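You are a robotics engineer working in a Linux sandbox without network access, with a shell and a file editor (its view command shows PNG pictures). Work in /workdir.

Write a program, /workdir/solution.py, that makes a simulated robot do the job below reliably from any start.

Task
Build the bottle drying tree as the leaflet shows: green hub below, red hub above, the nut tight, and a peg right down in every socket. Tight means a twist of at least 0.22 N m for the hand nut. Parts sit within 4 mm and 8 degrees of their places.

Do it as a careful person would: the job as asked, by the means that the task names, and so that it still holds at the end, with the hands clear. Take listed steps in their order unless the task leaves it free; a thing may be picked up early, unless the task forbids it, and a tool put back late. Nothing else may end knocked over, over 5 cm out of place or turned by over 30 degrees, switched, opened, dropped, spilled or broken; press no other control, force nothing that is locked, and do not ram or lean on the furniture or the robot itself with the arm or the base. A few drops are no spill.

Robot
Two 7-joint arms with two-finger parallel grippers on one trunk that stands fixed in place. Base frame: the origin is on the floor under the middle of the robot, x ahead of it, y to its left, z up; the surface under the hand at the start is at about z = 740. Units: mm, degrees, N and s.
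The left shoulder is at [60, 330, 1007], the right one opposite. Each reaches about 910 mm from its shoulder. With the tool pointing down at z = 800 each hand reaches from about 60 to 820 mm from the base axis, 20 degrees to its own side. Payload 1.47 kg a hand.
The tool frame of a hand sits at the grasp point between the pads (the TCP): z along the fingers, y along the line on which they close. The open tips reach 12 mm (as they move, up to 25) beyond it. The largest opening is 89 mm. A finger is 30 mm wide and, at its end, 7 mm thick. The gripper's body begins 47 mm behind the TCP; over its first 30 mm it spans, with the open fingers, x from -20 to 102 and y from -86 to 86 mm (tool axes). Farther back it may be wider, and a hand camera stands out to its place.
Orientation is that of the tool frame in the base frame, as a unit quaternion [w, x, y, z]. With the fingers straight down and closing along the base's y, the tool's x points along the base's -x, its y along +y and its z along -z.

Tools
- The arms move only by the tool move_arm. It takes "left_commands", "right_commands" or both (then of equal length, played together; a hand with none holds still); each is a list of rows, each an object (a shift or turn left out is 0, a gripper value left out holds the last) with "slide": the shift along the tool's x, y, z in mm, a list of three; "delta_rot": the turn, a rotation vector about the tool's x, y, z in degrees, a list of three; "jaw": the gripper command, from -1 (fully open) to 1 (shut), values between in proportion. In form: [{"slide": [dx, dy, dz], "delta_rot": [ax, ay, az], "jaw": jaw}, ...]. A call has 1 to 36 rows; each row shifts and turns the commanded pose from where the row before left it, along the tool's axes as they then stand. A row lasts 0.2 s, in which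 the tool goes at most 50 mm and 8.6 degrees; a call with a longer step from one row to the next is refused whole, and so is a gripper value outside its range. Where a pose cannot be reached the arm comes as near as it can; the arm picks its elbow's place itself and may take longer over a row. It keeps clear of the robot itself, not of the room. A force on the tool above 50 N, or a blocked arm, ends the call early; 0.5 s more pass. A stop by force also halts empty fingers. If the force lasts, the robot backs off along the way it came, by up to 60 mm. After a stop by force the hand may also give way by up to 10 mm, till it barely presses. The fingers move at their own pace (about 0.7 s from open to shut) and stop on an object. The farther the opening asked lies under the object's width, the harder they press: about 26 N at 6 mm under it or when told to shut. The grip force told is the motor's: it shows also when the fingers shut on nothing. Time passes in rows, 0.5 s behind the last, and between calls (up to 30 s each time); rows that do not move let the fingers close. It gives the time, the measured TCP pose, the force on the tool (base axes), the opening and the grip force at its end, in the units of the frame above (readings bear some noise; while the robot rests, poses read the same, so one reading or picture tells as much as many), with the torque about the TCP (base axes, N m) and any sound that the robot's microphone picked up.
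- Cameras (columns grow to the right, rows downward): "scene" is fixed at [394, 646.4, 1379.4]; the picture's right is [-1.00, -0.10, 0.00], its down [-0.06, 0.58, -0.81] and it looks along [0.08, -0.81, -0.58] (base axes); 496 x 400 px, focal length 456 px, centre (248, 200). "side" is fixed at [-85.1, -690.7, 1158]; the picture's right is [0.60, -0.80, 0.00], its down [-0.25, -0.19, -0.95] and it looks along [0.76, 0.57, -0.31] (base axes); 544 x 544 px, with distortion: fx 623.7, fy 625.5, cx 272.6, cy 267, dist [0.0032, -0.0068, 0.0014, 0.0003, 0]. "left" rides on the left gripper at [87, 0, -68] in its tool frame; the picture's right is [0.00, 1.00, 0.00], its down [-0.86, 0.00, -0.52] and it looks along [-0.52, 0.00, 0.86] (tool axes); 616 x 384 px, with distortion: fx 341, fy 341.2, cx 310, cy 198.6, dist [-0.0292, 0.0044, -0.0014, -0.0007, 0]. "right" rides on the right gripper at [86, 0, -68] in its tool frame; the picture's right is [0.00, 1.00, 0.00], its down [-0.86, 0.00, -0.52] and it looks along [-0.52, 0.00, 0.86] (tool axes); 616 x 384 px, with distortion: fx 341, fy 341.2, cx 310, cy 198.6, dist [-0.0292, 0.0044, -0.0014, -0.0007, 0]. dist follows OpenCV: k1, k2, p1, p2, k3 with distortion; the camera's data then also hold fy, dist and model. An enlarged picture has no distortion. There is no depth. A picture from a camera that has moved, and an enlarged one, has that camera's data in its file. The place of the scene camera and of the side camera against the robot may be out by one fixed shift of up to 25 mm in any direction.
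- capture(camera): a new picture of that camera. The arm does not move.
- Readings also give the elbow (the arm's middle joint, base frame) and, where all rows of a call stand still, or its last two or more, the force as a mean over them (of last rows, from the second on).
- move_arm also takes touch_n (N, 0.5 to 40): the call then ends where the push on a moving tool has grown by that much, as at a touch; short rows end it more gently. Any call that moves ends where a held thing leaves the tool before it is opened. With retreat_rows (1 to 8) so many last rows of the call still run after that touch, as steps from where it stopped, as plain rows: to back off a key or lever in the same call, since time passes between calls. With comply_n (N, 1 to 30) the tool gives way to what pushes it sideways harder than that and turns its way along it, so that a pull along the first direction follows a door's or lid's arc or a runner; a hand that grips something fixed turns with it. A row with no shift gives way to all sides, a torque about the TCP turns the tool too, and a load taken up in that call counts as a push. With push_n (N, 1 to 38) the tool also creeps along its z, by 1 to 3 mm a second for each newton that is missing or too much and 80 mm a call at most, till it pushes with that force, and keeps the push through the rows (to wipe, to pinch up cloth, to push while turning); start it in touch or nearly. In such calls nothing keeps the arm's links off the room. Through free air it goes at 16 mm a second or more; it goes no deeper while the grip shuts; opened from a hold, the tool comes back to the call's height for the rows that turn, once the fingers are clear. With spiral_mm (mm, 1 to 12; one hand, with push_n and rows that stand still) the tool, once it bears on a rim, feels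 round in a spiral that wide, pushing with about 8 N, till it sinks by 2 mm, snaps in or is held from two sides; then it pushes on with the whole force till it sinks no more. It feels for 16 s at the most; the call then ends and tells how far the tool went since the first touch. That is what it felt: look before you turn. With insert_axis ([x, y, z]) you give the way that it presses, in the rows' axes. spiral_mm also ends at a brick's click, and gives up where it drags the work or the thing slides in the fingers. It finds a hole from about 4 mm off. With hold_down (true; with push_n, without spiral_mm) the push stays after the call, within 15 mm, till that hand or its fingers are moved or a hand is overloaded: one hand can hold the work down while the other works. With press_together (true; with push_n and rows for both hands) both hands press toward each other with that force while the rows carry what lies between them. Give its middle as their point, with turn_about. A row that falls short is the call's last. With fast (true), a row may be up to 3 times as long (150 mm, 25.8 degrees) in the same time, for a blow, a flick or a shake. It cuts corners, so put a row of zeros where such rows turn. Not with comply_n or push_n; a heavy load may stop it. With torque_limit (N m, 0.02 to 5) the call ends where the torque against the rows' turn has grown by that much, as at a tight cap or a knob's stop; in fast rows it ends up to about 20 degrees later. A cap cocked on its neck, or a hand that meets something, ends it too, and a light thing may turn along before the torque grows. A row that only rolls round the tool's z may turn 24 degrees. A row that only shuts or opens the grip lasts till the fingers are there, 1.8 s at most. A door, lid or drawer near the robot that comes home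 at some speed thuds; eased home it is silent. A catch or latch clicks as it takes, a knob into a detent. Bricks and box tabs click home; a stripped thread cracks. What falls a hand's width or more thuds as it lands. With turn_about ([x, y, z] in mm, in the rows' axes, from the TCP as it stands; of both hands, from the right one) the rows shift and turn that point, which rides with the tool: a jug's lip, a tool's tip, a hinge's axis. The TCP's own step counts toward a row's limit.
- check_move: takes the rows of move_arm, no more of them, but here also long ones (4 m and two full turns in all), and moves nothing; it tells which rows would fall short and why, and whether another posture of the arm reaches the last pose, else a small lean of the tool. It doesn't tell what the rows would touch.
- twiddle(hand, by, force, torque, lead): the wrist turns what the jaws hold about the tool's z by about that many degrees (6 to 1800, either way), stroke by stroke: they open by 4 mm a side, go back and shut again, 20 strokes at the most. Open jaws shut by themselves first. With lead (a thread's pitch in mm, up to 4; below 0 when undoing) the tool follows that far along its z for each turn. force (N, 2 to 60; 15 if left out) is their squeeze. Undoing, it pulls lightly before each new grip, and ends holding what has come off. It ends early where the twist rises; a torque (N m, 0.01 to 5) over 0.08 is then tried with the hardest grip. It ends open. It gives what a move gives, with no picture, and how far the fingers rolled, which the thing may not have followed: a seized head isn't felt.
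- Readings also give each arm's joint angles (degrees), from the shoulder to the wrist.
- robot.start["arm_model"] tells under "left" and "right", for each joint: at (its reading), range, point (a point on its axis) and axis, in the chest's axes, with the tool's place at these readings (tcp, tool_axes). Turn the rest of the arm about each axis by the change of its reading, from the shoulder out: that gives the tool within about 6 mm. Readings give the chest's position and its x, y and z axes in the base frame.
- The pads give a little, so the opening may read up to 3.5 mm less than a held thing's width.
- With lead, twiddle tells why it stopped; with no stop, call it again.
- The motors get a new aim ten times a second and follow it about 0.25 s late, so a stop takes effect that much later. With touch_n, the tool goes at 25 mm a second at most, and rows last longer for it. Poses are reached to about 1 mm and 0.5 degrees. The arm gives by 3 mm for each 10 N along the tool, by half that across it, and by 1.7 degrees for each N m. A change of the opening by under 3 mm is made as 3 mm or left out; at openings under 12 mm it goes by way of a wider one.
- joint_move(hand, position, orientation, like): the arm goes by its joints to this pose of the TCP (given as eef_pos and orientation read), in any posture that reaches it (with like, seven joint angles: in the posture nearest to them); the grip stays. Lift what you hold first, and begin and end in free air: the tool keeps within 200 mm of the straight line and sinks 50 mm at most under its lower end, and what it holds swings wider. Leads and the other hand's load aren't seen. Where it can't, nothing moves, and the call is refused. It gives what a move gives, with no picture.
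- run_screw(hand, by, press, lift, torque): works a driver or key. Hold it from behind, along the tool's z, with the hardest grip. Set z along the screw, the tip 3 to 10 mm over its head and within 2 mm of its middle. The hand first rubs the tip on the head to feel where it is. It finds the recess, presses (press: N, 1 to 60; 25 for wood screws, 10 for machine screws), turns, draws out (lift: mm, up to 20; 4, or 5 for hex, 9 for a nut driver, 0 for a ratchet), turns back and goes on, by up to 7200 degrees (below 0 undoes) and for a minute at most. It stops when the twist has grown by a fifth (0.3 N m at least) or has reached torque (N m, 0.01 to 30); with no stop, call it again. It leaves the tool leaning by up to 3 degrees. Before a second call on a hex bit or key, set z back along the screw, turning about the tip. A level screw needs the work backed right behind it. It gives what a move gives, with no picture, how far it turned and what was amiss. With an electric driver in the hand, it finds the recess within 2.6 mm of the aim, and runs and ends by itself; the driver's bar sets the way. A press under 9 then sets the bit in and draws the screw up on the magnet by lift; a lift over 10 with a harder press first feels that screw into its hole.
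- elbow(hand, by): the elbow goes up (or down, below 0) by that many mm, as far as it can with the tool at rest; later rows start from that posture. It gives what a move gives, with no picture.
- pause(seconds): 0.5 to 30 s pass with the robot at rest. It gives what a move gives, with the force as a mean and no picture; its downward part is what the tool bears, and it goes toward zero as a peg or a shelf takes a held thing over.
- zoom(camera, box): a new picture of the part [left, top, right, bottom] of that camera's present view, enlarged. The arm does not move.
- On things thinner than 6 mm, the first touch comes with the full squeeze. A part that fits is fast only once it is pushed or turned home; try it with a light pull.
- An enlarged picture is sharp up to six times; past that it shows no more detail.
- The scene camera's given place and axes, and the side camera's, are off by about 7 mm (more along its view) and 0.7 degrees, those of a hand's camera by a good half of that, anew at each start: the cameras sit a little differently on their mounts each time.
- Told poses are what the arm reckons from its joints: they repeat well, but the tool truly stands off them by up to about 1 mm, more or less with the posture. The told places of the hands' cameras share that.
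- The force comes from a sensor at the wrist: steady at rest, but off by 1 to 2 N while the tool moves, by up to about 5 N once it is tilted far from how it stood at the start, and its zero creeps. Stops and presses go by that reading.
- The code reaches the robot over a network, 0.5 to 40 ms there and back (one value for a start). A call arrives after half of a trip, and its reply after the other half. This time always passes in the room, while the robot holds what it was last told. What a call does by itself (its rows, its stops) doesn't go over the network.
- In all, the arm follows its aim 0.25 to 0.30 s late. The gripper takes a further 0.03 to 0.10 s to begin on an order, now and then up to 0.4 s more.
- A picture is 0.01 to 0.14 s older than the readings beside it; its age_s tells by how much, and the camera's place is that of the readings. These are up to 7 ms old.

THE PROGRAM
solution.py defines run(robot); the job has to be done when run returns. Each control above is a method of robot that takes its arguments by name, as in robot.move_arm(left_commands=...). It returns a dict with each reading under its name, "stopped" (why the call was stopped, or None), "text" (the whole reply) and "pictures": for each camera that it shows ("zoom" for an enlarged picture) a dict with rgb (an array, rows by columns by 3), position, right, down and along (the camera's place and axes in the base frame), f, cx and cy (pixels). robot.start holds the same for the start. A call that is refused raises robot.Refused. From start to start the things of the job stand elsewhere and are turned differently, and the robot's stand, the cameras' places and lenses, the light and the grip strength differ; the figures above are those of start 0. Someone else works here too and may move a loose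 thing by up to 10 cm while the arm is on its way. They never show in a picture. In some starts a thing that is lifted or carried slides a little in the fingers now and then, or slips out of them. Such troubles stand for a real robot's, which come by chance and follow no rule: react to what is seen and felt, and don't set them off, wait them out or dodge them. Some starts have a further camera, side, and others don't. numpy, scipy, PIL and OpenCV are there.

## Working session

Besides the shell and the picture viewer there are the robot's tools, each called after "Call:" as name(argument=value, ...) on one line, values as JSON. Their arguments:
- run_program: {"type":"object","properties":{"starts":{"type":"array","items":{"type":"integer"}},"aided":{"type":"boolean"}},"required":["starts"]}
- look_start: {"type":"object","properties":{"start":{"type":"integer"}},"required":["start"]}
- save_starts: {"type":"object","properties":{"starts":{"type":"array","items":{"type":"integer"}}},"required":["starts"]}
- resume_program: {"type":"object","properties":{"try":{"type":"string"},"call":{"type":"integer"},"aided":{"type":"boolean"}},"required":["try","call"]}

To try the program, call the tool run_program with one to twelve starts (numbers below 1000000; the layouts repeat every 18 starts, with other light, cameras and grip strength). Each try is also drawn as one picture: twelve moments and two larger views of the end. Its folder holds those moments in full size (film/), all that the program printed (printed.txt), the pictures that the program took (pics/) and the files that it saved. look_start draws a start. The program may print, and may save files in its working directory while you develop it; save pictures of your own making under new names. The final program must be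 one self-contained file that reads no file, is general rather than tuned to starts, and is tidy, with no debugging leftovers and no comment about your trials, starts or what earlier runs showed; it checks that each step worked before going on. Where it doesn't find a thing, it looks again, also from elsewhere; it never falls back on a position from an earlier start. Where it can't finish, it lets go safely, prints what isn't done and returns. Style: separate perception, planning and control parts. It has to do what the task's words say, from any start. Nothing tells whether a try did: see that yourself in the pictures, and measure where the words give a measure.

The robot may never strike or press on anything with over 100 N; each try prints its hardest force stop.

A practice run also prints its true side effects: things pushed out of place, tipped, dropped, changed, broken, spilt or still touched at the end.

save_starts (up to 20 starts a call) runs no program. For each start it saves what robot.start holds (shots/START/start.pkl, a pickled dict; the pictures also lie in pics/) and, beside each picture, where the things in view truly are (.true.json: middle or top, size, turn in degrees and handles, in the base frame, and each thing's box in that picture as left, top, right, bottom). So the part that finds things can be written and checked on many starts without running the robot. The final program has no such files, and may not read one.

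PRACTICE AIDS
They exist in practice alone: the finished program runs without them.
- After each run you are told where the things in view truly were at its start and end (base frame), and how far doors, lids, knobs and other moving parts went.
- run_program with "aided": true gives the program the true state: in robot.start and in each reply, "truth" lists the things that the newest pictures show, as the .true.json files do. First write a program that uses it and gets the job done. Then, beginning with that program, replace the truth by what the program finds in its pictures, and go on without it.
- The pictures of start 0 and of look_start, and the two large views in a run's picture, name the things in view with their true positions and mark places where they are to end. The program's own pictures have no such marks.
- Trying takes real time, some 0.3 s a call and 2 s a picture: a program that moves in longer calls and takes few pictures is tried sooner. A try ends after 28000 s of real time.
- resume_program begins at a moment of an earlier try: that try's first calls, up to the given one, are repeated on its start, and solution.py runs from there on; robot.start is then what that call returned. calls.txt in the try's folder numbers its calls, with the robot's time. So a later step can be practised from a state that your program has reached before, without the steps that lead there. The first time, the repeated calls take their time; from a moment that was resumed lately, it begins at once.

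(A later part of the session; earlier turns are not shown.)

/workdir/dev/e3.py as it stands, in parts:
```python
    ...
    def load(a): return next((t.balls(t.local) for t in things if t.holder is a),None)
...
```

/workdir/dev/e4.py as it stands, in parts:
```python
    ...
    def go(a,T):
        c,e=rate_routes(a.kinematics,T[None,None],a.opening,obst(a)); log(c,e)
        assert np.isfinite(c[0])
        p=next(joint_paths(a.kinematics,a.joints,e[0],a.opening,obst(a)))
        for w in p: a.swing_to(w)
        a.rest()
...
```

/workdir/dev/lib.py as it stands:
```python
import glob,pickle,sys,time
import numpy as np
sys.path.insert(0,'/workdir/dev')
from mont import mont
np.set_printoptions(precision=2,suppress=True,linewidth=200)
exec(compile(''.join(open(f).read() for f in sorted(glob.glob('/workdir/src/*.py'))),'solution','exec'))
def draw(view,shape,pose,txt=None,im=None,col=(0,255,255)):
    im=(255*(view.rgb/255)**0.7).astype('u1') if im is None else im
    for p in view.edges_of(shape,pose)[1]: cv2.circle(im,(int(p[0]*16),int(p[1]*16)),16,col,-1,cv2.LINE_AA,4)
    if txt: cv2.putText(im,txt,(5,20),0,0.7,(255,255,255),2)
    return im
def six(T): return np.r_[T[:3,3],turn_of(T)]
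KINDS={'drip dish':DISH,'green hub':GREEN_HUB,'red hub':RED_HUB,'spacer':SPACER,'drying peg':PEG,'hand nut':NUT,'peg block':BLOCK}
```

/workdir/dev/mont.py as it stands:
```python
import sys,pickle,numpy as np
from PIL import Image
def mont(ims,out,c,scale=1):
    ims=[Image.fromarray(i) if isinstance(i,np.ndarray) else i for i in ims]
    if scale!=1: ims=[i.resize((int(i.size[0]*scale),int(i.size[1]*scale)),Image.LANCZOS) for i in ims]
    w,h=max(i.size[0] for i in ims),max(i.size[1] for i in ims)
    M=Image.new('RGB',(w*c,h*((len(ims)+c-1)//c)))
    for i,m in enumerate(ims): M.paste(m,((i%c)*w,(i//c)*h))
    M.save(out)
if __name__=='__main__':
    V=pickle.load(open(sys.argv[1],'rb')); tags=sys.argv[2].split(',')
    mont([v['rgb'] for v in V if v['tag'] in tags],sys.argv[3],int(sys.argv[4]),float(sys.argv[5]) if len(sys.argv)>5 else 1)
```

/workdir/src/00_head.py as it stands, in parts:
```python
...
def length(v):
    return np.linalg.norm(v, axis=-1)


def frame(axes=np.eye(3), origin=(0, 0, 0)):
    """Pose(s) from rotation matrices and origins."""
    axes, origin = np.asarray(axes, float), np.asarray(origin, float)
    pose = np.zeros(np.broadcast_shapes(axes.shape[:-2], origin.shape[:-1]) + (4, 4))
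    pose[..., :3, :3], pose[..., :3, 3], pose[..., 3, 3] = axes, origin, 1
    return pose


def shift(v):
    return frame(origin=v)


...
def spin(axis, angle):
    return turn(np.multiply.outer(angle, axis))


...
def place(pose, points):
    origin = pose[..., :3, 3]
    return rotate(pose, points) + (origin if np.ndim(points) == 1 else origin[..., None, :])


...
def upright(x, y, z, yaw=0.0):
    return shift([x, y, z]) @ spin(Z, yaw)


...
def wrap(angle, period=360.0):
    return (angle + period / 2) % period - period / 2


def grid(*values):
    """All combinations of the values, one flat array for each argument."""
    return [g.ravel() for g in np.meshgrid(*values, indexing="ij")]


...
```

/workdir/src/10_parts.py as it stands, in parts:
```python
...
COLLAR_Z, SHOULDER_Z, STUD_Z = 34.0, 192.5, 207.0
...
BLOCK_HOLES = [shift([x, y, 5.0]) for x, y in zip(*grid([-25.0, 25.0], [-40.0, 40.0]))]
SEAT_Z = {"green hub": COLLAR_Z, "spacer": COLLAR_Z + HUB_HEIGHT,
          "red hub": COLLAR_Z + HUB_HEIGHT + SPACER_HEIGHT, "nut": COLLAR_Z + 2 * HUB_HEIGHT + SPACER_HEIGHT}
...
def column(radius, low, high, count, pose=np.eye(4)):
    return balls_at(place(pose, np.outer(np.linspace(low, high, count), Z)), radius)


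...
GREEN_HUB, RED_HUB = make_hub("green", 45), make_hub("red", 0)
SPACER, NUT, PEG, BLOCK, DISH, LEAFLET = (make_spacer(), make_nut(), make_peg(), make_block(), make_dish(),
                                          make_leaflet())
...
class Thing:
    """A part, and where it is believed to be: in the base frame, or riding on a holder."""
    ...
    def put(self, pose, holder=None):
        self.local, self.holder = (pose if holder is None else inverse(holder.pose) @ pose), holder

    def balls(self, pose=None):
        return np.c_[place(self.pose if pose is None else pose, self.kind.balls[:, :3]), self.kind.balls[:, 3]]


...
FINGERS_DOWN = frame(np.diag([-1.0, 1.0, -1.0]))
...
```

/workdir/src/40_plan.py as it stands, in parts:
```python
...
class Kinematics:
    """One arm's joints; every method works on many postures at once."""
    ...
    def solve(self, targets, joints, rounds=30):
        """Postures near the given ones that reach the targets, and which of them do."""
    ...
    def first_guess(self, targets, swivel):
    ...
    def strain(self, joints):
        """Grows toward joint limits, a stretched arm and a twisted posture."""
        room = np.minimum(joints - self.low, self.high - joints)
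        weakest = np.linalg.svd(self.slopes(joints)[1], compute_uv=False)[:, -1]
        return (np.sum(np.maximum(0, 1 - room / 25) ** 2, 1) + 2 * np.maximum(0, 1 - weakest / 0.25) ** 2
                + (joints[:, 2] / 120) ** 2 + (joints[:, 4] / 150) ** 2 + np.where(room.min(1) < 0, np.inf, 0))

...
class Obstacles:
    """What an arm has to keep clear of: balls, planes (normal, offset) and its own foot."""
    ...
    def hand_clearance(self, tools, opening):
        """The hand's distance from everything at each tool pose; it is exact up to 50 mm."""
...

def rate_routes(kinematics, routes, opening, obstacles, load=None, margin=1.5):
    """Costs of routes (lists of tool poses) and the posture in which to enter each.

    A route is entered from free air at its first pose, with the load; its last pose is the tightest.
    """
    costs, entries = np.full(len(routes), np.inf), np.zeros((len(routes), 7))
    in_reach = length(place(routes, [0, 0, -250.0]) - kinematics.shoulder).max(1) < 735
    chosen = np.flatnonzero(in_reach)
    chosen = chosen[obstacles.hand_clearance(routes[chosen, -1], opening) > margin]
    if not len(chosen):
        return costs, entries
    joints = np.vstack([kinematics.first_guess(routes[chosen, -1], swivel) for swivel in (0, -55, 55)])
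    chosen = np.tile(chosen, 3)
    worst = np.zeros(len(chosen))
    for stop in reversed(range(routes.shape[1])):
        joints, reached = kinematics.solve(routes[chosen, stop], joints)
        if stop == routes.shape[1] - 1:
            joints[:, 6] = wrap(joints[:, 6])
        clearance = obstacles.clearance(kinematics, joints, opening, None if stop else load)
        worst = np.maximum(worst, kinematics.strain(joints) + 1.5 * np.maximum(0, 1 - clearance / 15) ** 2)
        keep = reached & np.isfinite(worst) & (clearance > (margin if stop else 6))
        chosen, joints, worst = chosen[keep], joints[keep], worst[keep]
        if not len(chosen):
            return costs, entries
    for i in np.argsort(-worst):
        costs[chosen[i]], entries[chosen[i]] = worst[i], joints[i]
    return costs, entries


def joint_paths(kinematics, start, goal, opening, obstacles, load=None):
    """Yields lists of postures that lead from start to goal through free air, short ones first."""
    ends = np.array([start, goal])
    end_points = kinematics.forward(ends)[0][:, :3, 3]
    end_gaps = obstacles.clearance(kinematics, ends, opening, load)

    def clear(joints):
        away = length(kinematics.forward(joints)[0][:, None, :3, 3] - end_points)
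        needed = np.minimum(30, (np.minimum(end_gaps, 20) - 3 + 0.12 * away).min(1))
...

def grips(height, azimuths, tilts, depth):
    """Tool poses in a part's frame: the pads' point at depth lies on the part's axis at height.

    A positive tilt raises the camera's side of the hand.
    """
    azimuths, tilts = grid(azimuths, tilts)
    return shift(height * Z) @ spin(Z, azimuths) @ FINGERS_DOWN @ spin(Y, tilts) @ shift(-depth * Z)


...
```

View /tmp/m.png

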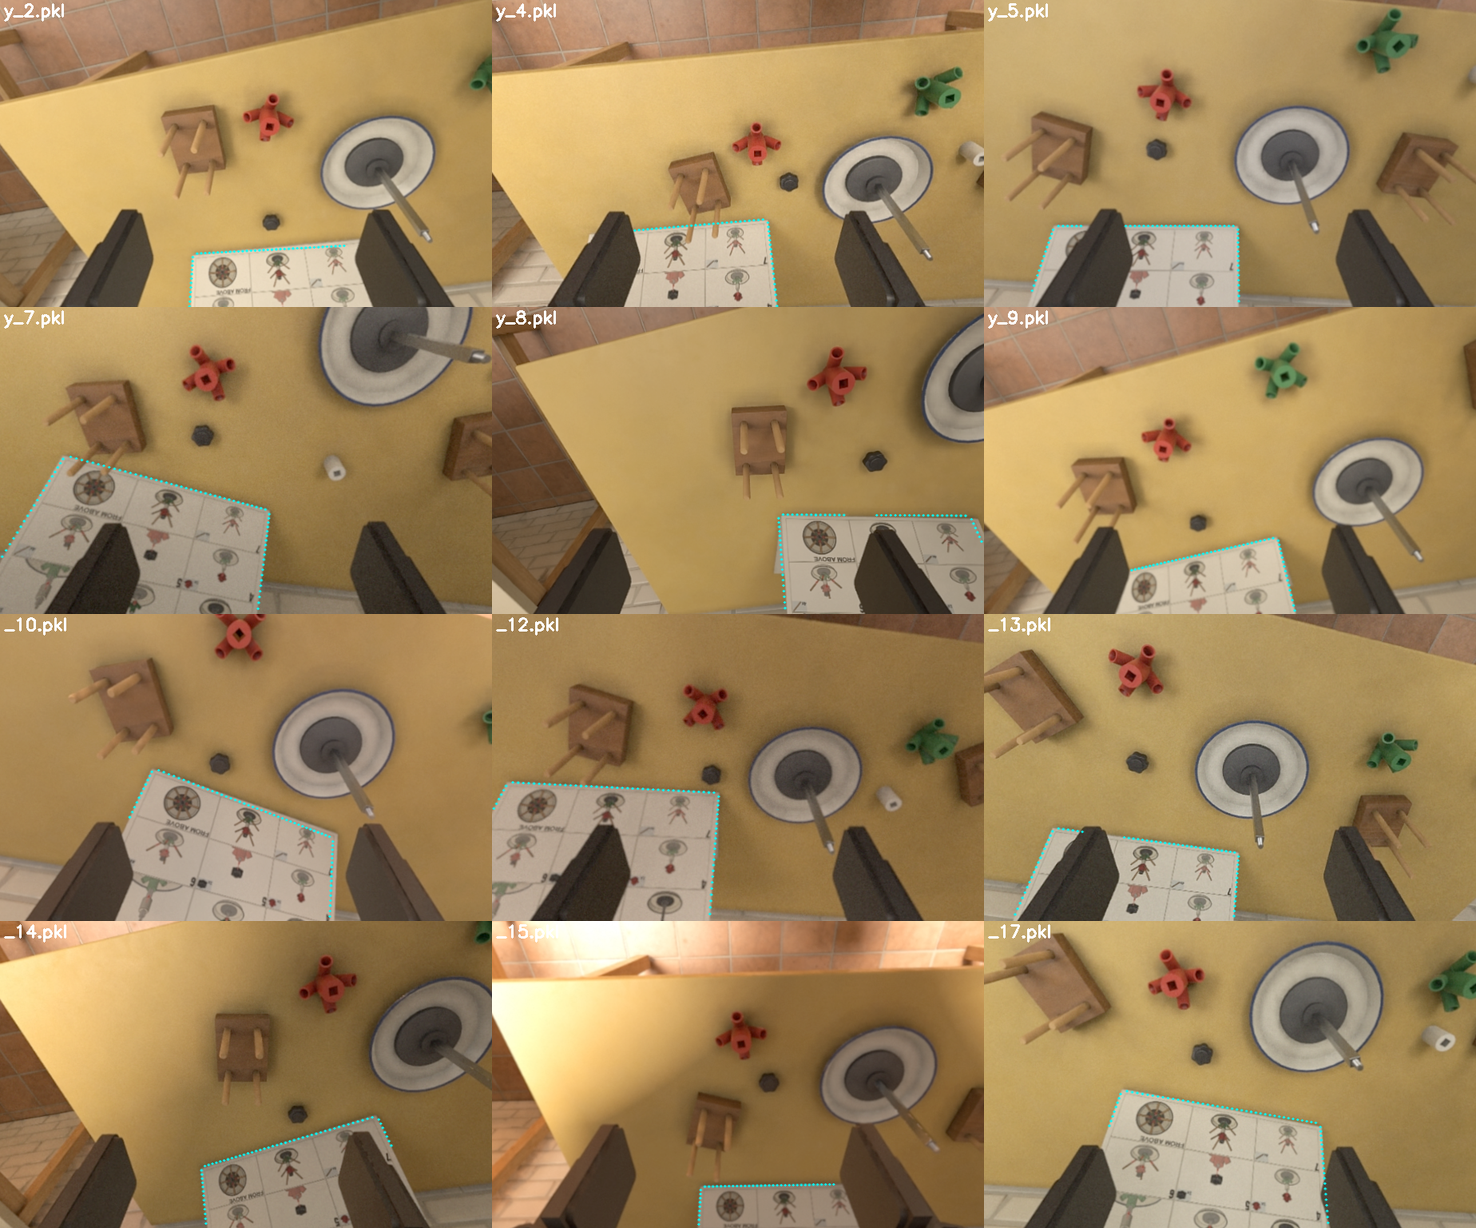

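```bash
cd /workdir && python3 - <<'E'
p='/workdir/src/40_plan.py'; s=open(p).read()
s=s[:s.index('def grips(height')]
open(p,'w').write(s)
E
cat > src/45_errands.py <<'E'
# ======================================================================================
# Planning: grips, and which arm takes which part where
# ======================================================================================


def grips(height, azimuths, tilts, depth):
    """Tool poses in a part's frame: the pads' point at depth lies on the part's axis at height.

    A positive tilt raises the camera's side of the hand.
    """
    azimuths, tilts = grid(azimuths, tilts)
    return shift(height * Z) @ spin(Z, azimuths) @ FINGERS_DOWN @ spin(Y, tilts) @ shift(-depth * Z)


# The post has to pass the gripper's body, the nut is turned about the tool's z,
# and a peg must not hide its own tip from the camera.
QUARTER = np.arange(0, 90, 22.5)
FITTING_GRIPS = {GREEN_HUB: grips(58, QUARTER, [-42, -48], 10), SPACER: grips(31, QUARTER, [-36, -44], 10),
                 RED_HUB: grips(57, QUARTER, [0, -15, -30, -45], 10), NUT: grips(14, [0], [0], 14),
                 PEG: grips(98, [0], [-60, -45, -30, -15, 0, 15, 30, 65], 10)}


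class Seat(Thing):
    """Where a part is to go. It comes in along the seat's z, and is in free air from depth mm above it."""

    def __init__(self, kind, local, holder, depth):
        super().__init__(kind, local, holder)
        self.depth = depth


def twins(kind):
    """The turns about its own axis that leave a part looking the same."""
    return spin(Z, np.arange(0, 360, 20.0 if kind is PEG else kind.period))


def backed_off(tools, distance):
    return tools @ shift(-distance * Z)


def opening_for(kind):
    return kind.width + 18


LOOK_DISTANCE, LEAVE_DISTANCE, LIFT, HOVER = 80.0, 60.0, 60.0, 18.0


def pick_routes(part, holds):
    """Routes [hold, twin]: look, come near, lift, grip."""
    tools = part.pose @ twins(part.kind)[None] @ holds[:, None]
    return np.stack([backed_off(tools, LOOK_DISTANCE), backed_off(tools, 30), shift(LIFT * Z) @ tools, tools], 2)


def put_routes(seat, holds):
    """Routes [hold, twin]: hover, half way in, leave, home."""
    tools = twins(seat.kind)[None] @ holds[:, None]
    above, half_way, home = (seat.pose @ shift(h * Z) @ tools for h in (seat.depth + HOVER, seat.depth / 2, 0))
    return np.stack([above, half_way, backed_off(home, LEAVE_DISTANCE), home], 2)


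E
python3 - <<'E'
p='/workdir/src/40_plan.py'; s=open(p).read()
a=s.index('def rate_routes'); b=s.index('def joint_paths')
s=s[:a]+'''def rate_routes(kinematics, routes, opening, obstacles, load=None, margin=1.5):
    """Costs of routes (any array of lists of tool poses) and the posture in which to enter each.

    A route is entered from free air at its first pose, with the load; its last pose is the tightest.
    """
    costs, entries = np.full(routes.shape[:-3], np.inf), np.zeros(routes.shape[:-3] + (7,))
    routes = routes.reshape((-1,) + routes.shape[-3:])
    chosen = np.flatnonzero(length(place(routes, [0, 0, -250.0]) - kinematics.shoulder).max(1) < 735)
    chosen = chosen[obstacles.hand_clearance(routes[chosen, -1], opening) > margin]
    if not len(chosen):
        return costs, entries
    joints = np.vstack([kinematics.first_guess(routes[chosen, -1], swivel) for swivel in (0, -55, 55)])
    chosen = np.tile(chosen, 3)
    worst = np.zeros(len(chosen))
    for stop in reversed(range(routes.shape[1])):
        joints, reached = kinematics.solve(routes[chosen, stop], joints)
        if stop == routes.shape[1] - 1:
            joints[:, 6] = wrap(joints[:, 6])
        clearance = obstacles.clearance(kinematics, joints, opening, None if stop else load)
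        worst = np.maximum(worst, kinematics.strain(joints) + 1.5 * np.maximum(0, 1 - clearance / 15) ** 2)
        keep = reached & np.isfinite(worst) & (clearance > (margin if stop else 6))
        chosen, joints, worst = chosen[keep], joints[keep], worst[keep]
        if not len(chosen):
            break
    for i in np.argsort(-worst):
        costs.flat[chosen[i]], entries.reshape(-1, 7)[chosen[i]] = worst[i], joints[i]
    return costs, entries


'''+s[b:]
open(p,'w').write(s)
E
cat > dev/layouts.py <<'E'
from lib import *
import json,os
LEAF={2:(955,-107,-83),4:(883,-327,-83.5),8:(829,104,-90),9:(958,-253,-72),13:(886,-398,-101),14:(868,-75,-68),15:(927,-87,-89)}
def layout(s):
    T={}
    for f in glob.glob(f'/workdir/shots/{s}/pics/*.true.json'):
        d=json.load(open(f)); d=d if isinstance(d,list) else d.get('things',d)
        for t in d: T[(t['name'],tuple(t['centre']))]=t
    if os.path.exists(f'/workdir/data/survey_{s}.pkl'):
        for d in pickle.load(open(f'/workdir/data/survey_{s}.pkl','rb')):
            for t in d['truth']: T[(t['name'],tuple(t['centre']))]=t
    things=[Thing(KINDS[n],upright(*c[:2],740,t['yaw'])) for (n,c),t in T.items() if n in KINDS and n not in('drying peg','peg block')]
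    for side in(1,-1):
        P=[t for (n,c),t in T.items() if n=='drying peg' and c[1]*side>0]
        b=Thing(BLOCK,upright(*np.mean([t['centre'][:2] for t in P],0),740,P[0]['yaw'])); things.append(b)
        things+=[Thing(PEG,h,b) for h in BLOCK_HOLES]
    l=next(((*c[:2],t['yaw']) for (n,c),t in T.items() if n=='leaflet'),LEAF.get(s,(900,-300,-90)))
    things.append(Thing(LEAFLET,upright(l[0],l[1],740,l[2]+90)@shift([-96,0,0])))
    st=pickle.load(open(f'/workdir/shots/{s}/start.pkl','rb'))
    chest=frame(np.transpose(st['chest axes']),st['chest position'])
    return things,{a:Kinematics(st['arm_model'][a],chest) for a in('left','right')}
E
cat > dev/t4.py <<'E'
from layouts import *
np.set_printoptions(precision=1)
for s in map(int,sys.argv[1:]):
    things,K=layout(s); T={t.kind:t for t in things}; dish=T[DISH]; t0=time.time()
    def obst(a,skip=()): return Obstacles(np.vstack([t.balls() for t in things if t not in skip]),[(Z,740)],column(70,-260,0,5,shift(K[a].shoulder)))
    o='%2d'%s
    for k in(GREEN_HUB,SPACER,RED_HUB,NUT):
        seat=Seat(k,shift(SEAT_Z[k.name]*Z),dish,STUD_Z-SEAT_Z[k.name]); G=FITTING_GRIPS[k]; o+=' | '+k.name[:5]
        for a in K:
            c1=rate_routes(K[a],pick_routes(T[k],G),opening_for(k),obst(a))[0].min(1); c2=rate_routes(K[a],put_routes(seat,G),opening_for(k),obst(a,[T[k]]))[0].min(1)
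            o+=' %s %.1f+%.1f'%(a[0],c1.min(),c2.min())
        T[k].put(seat.pose,dish)
    print(o,'t %.0f'%(time.time()-t0))
    G=FITTING_GRIPS[PEG]; pegs=[t for t in things if t.kind is PEG]
    pk=np.array([[rate_routes(K[a],pick_routes(p,G),29,obst(a))[0].min(1) for p in pegs] for a in K]); pt=[]
    for k in(GREEN_HUB,RED_HUB):
        seats=[Seat(PEG,m@shift(-27*Z),T[k],27) for m in k.mouths]; things+=seats
        pt+=[[rate_routes(K[a],put_routes(x,G),29,obst(a,[x]))[0].min(1) for a in K] for x in seats]
    pt=np.swapaxes(pt,0,1)
    C=(pk[:,:,None]+pt[:,None]).min((0,3))
    from scipy.optimize import linear_sum_assignment as lsa
    i,j=lsa(np.minimum(C,99).T)
    print('    pick',*pk.min(2),'\n    put ',*pt.min(2),'\n    total',C.T[i,j],'t %.0f'%(time.time()-t0),flush=True)
E
cd dev; export OMP_NUM_THREADS=1 OPENBLAS_NUM_THREADS=1; (python3 t4.py 0 1 2 3 4 5 6 7 8 > /tmp/a.txt 2>&1 &  python3 t4.py 9 10 11 12 13 14 15 16 17 > /tmp/b.txt 2>&1; wait); cat /tmp/a.txt /tmp/b.txt
```

```text
 0 | green l 0.3+0.1 r 0.3+0.1 | space l 0.4+0.2 r 0.4+0.1 | red h l 0.3+0.0 r 0.2+0.0 | nut l inf+0.3 r 0.5+0.0 t 1
    pick [0.3 0.3 0.3 0.3 0.3 1.1 0.5 inf] [0.3 0.7 0.3 0.3 0.3 0.3 0.3 0.3] 
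    put  [0.  0.  1.2 0.1 0.  0.  0.  0. ] [0.  0.  0.  0.8 0.  0.  0.  0. ] 
    total [0.3 0.3 0.3 0.3 0.3 0.3 0.3 0.3] t 4
 1 | green l 0.3+0.1 r 0.4+0.1 | space l 0.3+0.1 r inf+0.1 | red h l 0.3+0.0 r 0.2+0.0 | nut l 0.5+0.0 r 0.5+0.0 t 1
    pick [0.3 0.3 0.3 0.3 0.3 0.4 0.3 0.9] [0.3 0.3 0.3 0.3 0.3 0.3 0.3 0.3] 
    put  [0.  0.  0.  0.1 0.  0.  0.  0. ] [0. 0. 0. 0. 0. 0. 0. 0.] 
    total [0.3 0.3 0.3 0.3 0.3 0.3 0.3 0.3] t 5
 2 | green l 0.3+0.1 r 0.3+0.1 | space l 0.3+0.2 r inf+0.2 | red h l 0.3+0.0 r 0.3+0.0 | nut l inf+0.0 r inf+inf t 1
    pick [0.3 0.3 0.3 0.3 0.3 0.3 0.3 1.6] [0.3 1.1 0.3 0.9 0.3 0.3 0.3 0.3] 
    put  [inf  0.  0.  0.  0.  0.  0.  0.] [0.2 inf 0.  0.  0.  0.3 0.  0. ] 
    total [0.5 0.3 0.3 0.3 0.3 0.3 0.3 0.3] t 4
 3 | green l 0.3+0.1 r 0.3+0.1 | space l 0.4+0.1 r inf+0.2 | red h l 0.3+0.0 r 0.3+0.0 | nut l inf+0.0 r 0.5+0.2 t 1
    pick [0.3 0.3 0.3 0.3 0.3 inf 0.7 inf] [0.3 1.3 0.3 0.3 0.3 0.3 0.3 0.3] 
    put  [1.2 0.  0.  0.  0.  0.  0.  0. ] [ 0. inf  0.  0.  0.  0.  0.  0.] 
    total [0.3 0.3 0.3 0.3 0.3 0.3 0.3 0.3] t 4
 4 | green l 0.3+0.1 r 0.4+0.1 | space l 0.4+0.1 r 0.3+0.2 | red h l 0.5+0.0 r 0.3+0.0 | nut l inf+0.2 r 0.5+inf t 1
    pick [0.3 0.3 0.3 0.3 0.3 1.  1.6 inf] [inf inf 0.3 3.9 0.3 0.3 0.3 0.3] 
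    put  [0.  0.  0.  1.2 0.  0.  0.  0. ] [inf 0.  0.  0.2 inf 0.  0.  0. ] 
    total [0.3 0.3 0.3 0.5 0.3 0.3 0.3 0.3] t 3
 5 | green l 0.3+0.1 r 0.3+0.1 | space l 0.3+0.2 r 0.3+0.1 | red h l 0.6+0.0 r 0.2+0.0 | nut l inf+inf r 0.5+0.0 t 1
    pick [0.3 0.3 0.3 0.3 inf inf inf inf] [0.3 0.4 0.3 0.3 0.3 0.3 0.3 0.3] 
    put  [0.  0.  0.2 inf 0.  0.  0.  0.4] [0.1 0.  0.  0.1 0.  0.  0.  0. ] 
    total [0.3 0.3 0.3 0.4 0.3 0.3 0.3 0.3] t 4
 6 | green l 0.3+0.1 r 0.3+0.1 | space l 0.3+0.1 r 1.0+0.2 | red h l 0.3+0.0 r 0.3+0.0 | nut l 0.5+0.0 r 0.5+inf t 1
    pick [0.3 0.3 0.3 0.3 0.3 0.9 0.5 inf] [inf inf inf inf 0.3 0.3 0.3 0.3] 
    put  [0.  0.1 0.  0.  0.  0.  0.  0. ] [0.  0.2 inf 0.  0.  0.  inf 0. ] 
    total [0.3 0.4 0.3 0.3 0.3 0.3 0.3 0.3] t 4
 7 | green l 0.9+0.0 r 1.1+0.0 | space l 0.3+0.1 r 0.3+0.1 | red h l 0.3+0.0 r 0.3+0.0 | nut l inf+0.0 r 0.5+0.0 t 1
    pick [0.3 0.3 0.3 0.3 0.3 1.1 inf inf] [0.3 0.4 0.3 0.3 0.3 0.3 0.3 0.3] 
    put  [0.2 0.  0.  0.  0.  0.  0.  0. ] [0.  0.1 0.  0.  0.  0.  0.  0. ] 
    total [0.3 0.3 0.3 0.3 0.3 0.3 0.3 0.3] t 5
 8 | green l 0.2+0.0 r 0.3+0.1 | space l 0.3+0.1 r inf+0.2 | red h l 0.3+0.0 r 0.3+0.0 | nut l 0.5+0.0 r 0.5+0.2 t 1
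    pick [0.3 0.3 0.3 0.3 0.3 0.3 0.3 0.3] [inf inf inf inf 0.3 0.3 0.3 0.3] 
    put  [0.2 0.  0.  0.  0.  0.  0.  0. ] [ 0.  0.  0. inf  0.  0.  0.  0.] 
    total [0.3 0.3 0.3 0.3 0.3 0.3 0.3 0.3] t 4
 9 | green l 0.3+0.1 r 0.2+0.1 | space l 0.3+0.1 r inf+0.2 | red h l 0.5+0.0 r 0.3+0.0 | nut l inf+0.1 r 0.6+inf t 1
    pick [0.3 0.3 0.3 0.3 inf inf inf inf] [0.3 0.3 0.3 0.3 0.3 0.3 0.3 0.3] 
    put  [1.3 0.1 0.  0.  0.  0.  0.  0. ] [0.1 inf 0.  0.  0.  0.2 0.  0. ] 
    total [0.4 0.4 0.3 0.3 0.3 0.5 0.3 0.3] t 4
10 | green l 0.3+0.1 r 0.3+0.1 | space l 0.3+0.1 r inf+0.1 | red h l 0.3+0.0 r 0.2+0.0 | nut l inf+0.0 r 0.5+0.0 t 1
    pick [0.3 0.3 0.3 0.3 0.3 0.3 0.5 1.4] [0.6 inf 0.3 1.6 0.3 0.3 0.3 0.3] 
    put  [0.  0.  0.  0.9 0.  0.  0.  0. ] [0.8 0.  0.  0.  0.  0.  0.  0. ] 
    total [0.3 0.3 0.3 0.3 0.3 0.3 0.3 0.3] t 4
11 | green l 0.2+0.1 r 0.3+0.1 | space l 0.3+0.2 r 0.5+0.1 | red h l 0.6+0.0 r 0.3+0.0 | nut l inf+0.0 r 0.5+0.0 t 1
    pick [0.3 0.3 0.3 0.3 0.3 1.  1.4 inf] [0.3 0.3 0.3 0.3 0.3 0.3 0.3 0.3] 
    put  [inf  0.  0.  0.  0.  0.  0.  0.] [0.  0.2 0.  0.  0.  0.  0.  0. ] 
    total [0.3 0.3 0.3 0.3 0.3 0.3 0.3 0.3] t 4
12 | green l 0.2+0.1 r 0.3+0.1 | space l 0.3+0.2 r 0.3+0.1 | red h l 0.3+0.0 r 0.3+0.0 | nut l inf+0.0 r 0.7+0.0 t 1
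    pick [0.3 0.3 0.3 0.3 0.3 1.1 0.6 inf] [0.3 0.3 0.3 0.3 0.3 0.3 0.3 0.3] 
    put  [1.2 0.  0.  0.  0.  0.  0.  0. ] [0.2 0.  0.  0.  0.  0.  0.  0. ] 
    total [0.5 0.3 0.3 0.3 0.3 0.3 0.3 0.3] t 4
13 | green l 0.3+0.1 r 0.4+0.1 | space l 0.3+0.2 r 0.8+0.1 | red h l 0.3+0.0 r 0.2+0.0 | nut l inf+inf r 0.5+0.0 t 0
    pick [0.3 0.3 0.3 0.3 inf inf inf inf] [0.3 1.2 0.3 0.6 0.3 0.3 0.3 0.3] 
    put  [inf 0.1 0.  0.  0.  0.7 0.  0. ] [0.  0.2 0.  0.  0.  0.  0.  0. ] 
    total [0.3 0.3 0.3 0.3 0.3 0.3 0.3 0.3] t 3
14 | green l 0.3+0.1 r 0.4+0.1 | space l 0.3+0.1 r 0.4+0.2 | red h l 0.3+0.0 r 0.3+0.0 | nut l inf+0.0 r 0.5+0.5 t 1
    pick [0.3 0.3 0.3 0.3 0.3 0.3 0.3 0.3] [1.1 inf 0.4 inf 0.3 0.3 0.3 0.3] 
    put  [0. 0. 0. 0. 0. 0. 0. 0.] [ 0. inf  0.  0.  0.  0.  0.  0.] 
    total [0.3 0.3 0.3 0.3 0.3 0.3 0.3 0.3] t 4
15 | green l 0.3+0.1 r 0.3+0.1 | space l 0.3+0.1 r inf+0.1 | red h l 0.3+0.0 r 0.3+0.0 | nut l 0.5+0.0 r 0.5+0.0 t 1
    pick [0.3 0.3 0.3 0.3 0.3 0.9 0.3 1.1] [1.  inf 0.3 1.4 0.3 0.3 0.3 0.3] 
    put  [0. 0. 0. 0. 0. 0. 0. 0.] [0.  0.4 0.  0.  0.  0.  0.  0. ] 
    total [0.3 0.3 0.3 0.3 0.3 0.3 0.3 0.3] t 4
16 | green l 0.5+0.1 r 0.4+0.1 | space l 0.3+0.2 r 0.3+0.1 | red h l 0.4+0.0 r 0.2+0.0 | nut l inf+0.3 r 0.5+0.0 t 1
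    pick [0.3 0.3 0.3 0.3 0.4 1.  inf inf] [inf inf 0.3 inf 0.3 0.3 0.3 0.3] 
    put  [inf  0.  0.  0.  0.  0.  0.  0.] [0.  1.2 0.  0.  0.  0.  0.  0. ] 
    total [0.3 0.3 0.3 0.3 0.3 0.4 0.3 0.3] t 3
17 | green l 0.2+0.1 r 0.3+0.0 | space l 0.3+0.1 r 0.3+0.1 | red h l 0.3+0.0 r 0.3+0.0 | nut l inf+0.0 r 0.5+0.0 t 1
    pick [0.3 0.3 0.3 0.3 0.3 0.3 inf inf] [0.3 0.3 0.3 0.3 0.3 0.3 0.3 0.3] 
    put  [0.  0.  0.  0.2 0.  0.  0.  0. ] [0. 0. 0. 0. 0. 0. 0. 0.] 
    total [0.3 0.3 0.3 0.3 0.3 0.3 0.3 0.3] t 4
```

```bash
cd /workdir && grep -E "above|entry|slide|seat|touch| z |miss" runs/006_start0/printed.txt | cut -c1-210 | head -48; grep -A17 -m1 -E "^\[[0-9]+\] 0 None" runs/006_start0/printed.txt | cut -c1-140; grep -E "rolled" runs/006_start0/printed.txt | cut -c1-900 | tail -2
```

```text
[41] miss [-0.56  0.09 -0.34  0.1   0.    0.34]
[42] above None pos [ 567.9  -68.7 1014.4] F [ 1.12  0.22 -0.09] M [ 0.06  0.09 -0.11] open 32.0 26.4
[45] entry None pos [567.1 -68.6 987. ] F [1.67 2.57 0.66] M [ 0.21 -0.01 -0.09] open 32.0 26.3
[45] z 182.86853625080676
[47] slide None pos [567.9 -67.9 937.8] F [2.04 2.52 0.61] M [ 0.14  0.06 -0.12] open 32.0 25.7
[47] miss [-0.19 -0.2  -0.77  0.4   0.23  0.32]
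[49] slide None pos [568.  -68.1 891.3] F [1.77 4.68 1.17] M [ 0.06  0.09 -0.15] open 32.0 25.4
[49] miss [ 0.03 -0.36  0.53  0.11 -0.07  0.11]
[51] slide None pos [568.2 -68.5 843.2] F [0.33 6.3  1.47] M [ 0.07  0.07 -0.06] open 32.0 26.0
[51] miss [-0.17 -0.3   0.23 -0.14 -0.15  0.  ]
[53] seat stopped in row 9 (left hand): the force on the tool changed by as much as was asked; the commanded pose now lies on the row's line, as far along as the tool got pos [568.1 -68.4 838.6] F [1.23 4.3  1.
[53] z 34.488097304539
[88] miss [-0.    0.29 -0.17 -0.03 -0.05 -0.15]
[89] above None pos [570.4 -69.8 990.3] F [ 1.22 -0.37  0.91] M [ 0.12  0.04 -0.1 ] open 30.1 26.2
[92] entry None pos [570.3 -69.3 963.2] F [-0.77 -1.91  1.7 ] M [ 0.    0.09 -0.04] open 30.1 25.7
[92] z 183.273352923179
[94] slide None pos [570.3 -69.6 934.7] F [-0.55 -2.52  1.67] M [ 0.    0.1  -0.05] open 30.1 26.2
[94] miss [ 0.3  -0.13 -0.16  0.01 -0.18 -0.31]
[96] slide None pos [570.2 -69.3 906.1] F [-2.06 -0.36  2.27] M [ 0.09  0.07 -0.1 ] open 30.1 26.0
[96] miss [ 0.4   0.17 -0.89  0.22  0.03 -0.02]
[98] slide None pos [570.2 -69.3 879.4] F [ 1.4  -0.08  0.59] M [ 0.03  0.11 -0.11] open 30.1 26.0
[98] miss [ 0.48  0.1   0.23  0.13 -0.1   0.04]
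[100] seat stopped in row 9 (left hand): the force on the tool changed by as much as was asked; the commanded pose now lies on the row's line, as far along as the tool got pos [570.3 -69.4 874.1] F [1.26 0.   1
[100] z 94.16434008369026
[132] miss [ 0.08 -0.01  0.15  0.14 -0.04 -0.12]
[133] above None pos [ 567.   -77.6 1016.6] F [-0.11 -0.33 -0.84] M [ 0.05  0.   -0.01] open 32.0 25.7
[136] entry None pos [566.4 -77.  991.5] F [ 2.34 -0.91  0.15] M [-0.01 -0.22 -0.01] open 32.0 25.5
[136] z 185.35657540832824
[138] slide None pos [566.9 -77.5 974.6] F [ 0.66 -0.63 -0.9 ] M [ 0.05 -0.12 -0.03] open 32.0 25.9
[138] miss [-0.3   0.48 -0.06  0.36  0.22  0.06]
[140] slide None pos [566.5 -77.6 959.3] F [ 1.58 -0.55 -0.85] M [ 0.   -0.1  -0.01] open 32.0 26.4
[140] miss [ 0.21  0.38 -0.86 -0.04 -0.39  0.06]
[142] slide None pos [566.8 -76.8 946.3] F [ 0.24 -0.54 -0.66] M [ 0.01 -0.07 -0.02] open 32.0 25.6
[142] miss [ 0.7   0.69  0.65  0.31 -0.08 -0.39]
[144] seat None pos [567.6 -76.9 940.3] F [-1.17 -0.93  2.94] M [0.06 0.08 0.  ] open 32.0 26.0
[144] z 134.16850254886117
[178] miss [-0.32  0.21  0.14 -0.15  0.01  0.09]
[179] above None pos [567.1 -76.2 977.4] F [-0.02 -0.63 -0.35] M [0.09 0.01 0.  ] open 38.7 25.6
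[182] touch stopped in row 7 (right hand): the force on the tool changed by as much as was asked; the commanded pose now lies on the row's line, as far along as the tool got pos [566.7 -75.9 975.2] F [-0.22 -0.
[182] nut z 208.3615033263834
[230] 0 None [ 0.62  0.13  0.18 -0.23 -0.07 -0.07] [ 0.05 -0.12  0.26]
[232] -3 None [-0.43 -0.54 -2.75  0.09 -0.08  0.04] [0.09 0.23 0.35]
[234] -6 None [ 0.32 -0.07 -6.21  0.09 -0.08  0.04] [-0.2   0.15 -0.03]
[236] -9 None [-0.74  0.32 -6.95 -0.19  0.24  0.1 ] [0.23 0.37 5.41]
[238] -12 None [ -1.7    0.32 -10.07  -0.03   0.11  -0.  ] [ 0.5   0.7  10.17]
[240] -15 None [ -1.42   0.16 -14.6    0.11   0.44   0.07] [-0.33 -0.02 10.69]
[242] -18 None [ -0.76   0.5  -18.25   0.13   0.05  -0.04] [ 0.37 -0.3  10.56]
[244] -21 None [ -0.2    0.14 -20.84   0.03  -0.06  -0.08] [-0.17 -0.83 10.52]
[246] -24 None [ -0.09   0.23 -23.55   0.03  -0.    -0.01] [-0.01 -1.26  9.98]
[248] -27 None [ -0.03   0.07 -27.07   0.19  -0.03   0.01] [-0.44 -1.11 10.96]
[250] -30 None [ -0.49  -0.   -27.15   0.08  -0.05   0.11] [ 0.31  0.53 17.33]
[253] [([536.0, -24.0, 834.0], -162.0, 41, [784.0, 884.0]), ([606.0, 264.0, 805.0], -88.0, 0, [745.0, 865.0]), ([528.0, 211.0, 805.0], -88.0
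[254] [([566.0, -75.0, 844.0], 75.0, 0, [740.0, 947.0])]
[254] costs [0.26 0.24 0.24 0.24 0.27] [0.24  inf  inf  inf 0.07]
[255] path 2 [ 22.32  36.38  -2.78  75.98 -22.    86.88 131.77]
[259]    fit 16 peg sup 0.98 at [606.24 263.49 745.  ] yaw -88.0 d [ 0.52  0.22  0.   -0.    0.   -0.  ]
[264] around None pos [607.7 259.2 853.5] F [-0.02 -1.39  1.22] M [ 0.09 -0.04 -0.03] open 30.1 0.1
[266] shut None pos [607.7 259.2 853.6] F [-0.03 -1.35  1.23] M [ 0.08 -0.05 -0.03] open 11.2 26.3
[191] None ['time_s: 368.1', 'right_eef_pos: [565.5, -75.5, 968.6]', 'right_orientation: [0.001, -0.381, 0.925, -0.004]', 'right_contact_force: [0.2, -0.5, 0.1]', 'right_mean force: [0.08, -0.48, -0.04]', 'right_moment: [0.06, 0.03, -0.01]', 'right_opening: 57.6', 'right_finger_force: 0.0', 'right_joint angles: [33.7, 18.6, -8.0, 92.9, 2.3, 68.6, 160.5]', 'right_elbow: [182.9, -257.2, 1267.9]', 'fingers rolled: 900.0', 'strokes: 6']
[194] the twist at the wrist rose to the torque asked for ['time_s: 402.6', 'right_eef_pos: [565.5, -75.4, 968.3]', 'right_orientation: [0.001, 0.995, 0.098, -0.001]', 'right_contact_force: [0.1, -0.8, -0.1]', 'right_mean force: [0.1, -0.74, -0.22]', 'right_moment: [0.12, 0.02, -0.01]', 'right_opening: 57.9', 'right_finger_force: 0.0', 'right_joint angles: [18.6, 18.9, 9.7, 92.6, -3.4, 68.9, 17.8]', 'right_elbow: [193.7, -276.0, 1267.1]', 'fingers rolled: 183.0', 'strokes: 4', 'stopped: the twist at the wrist rose to the torque asked for']
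```

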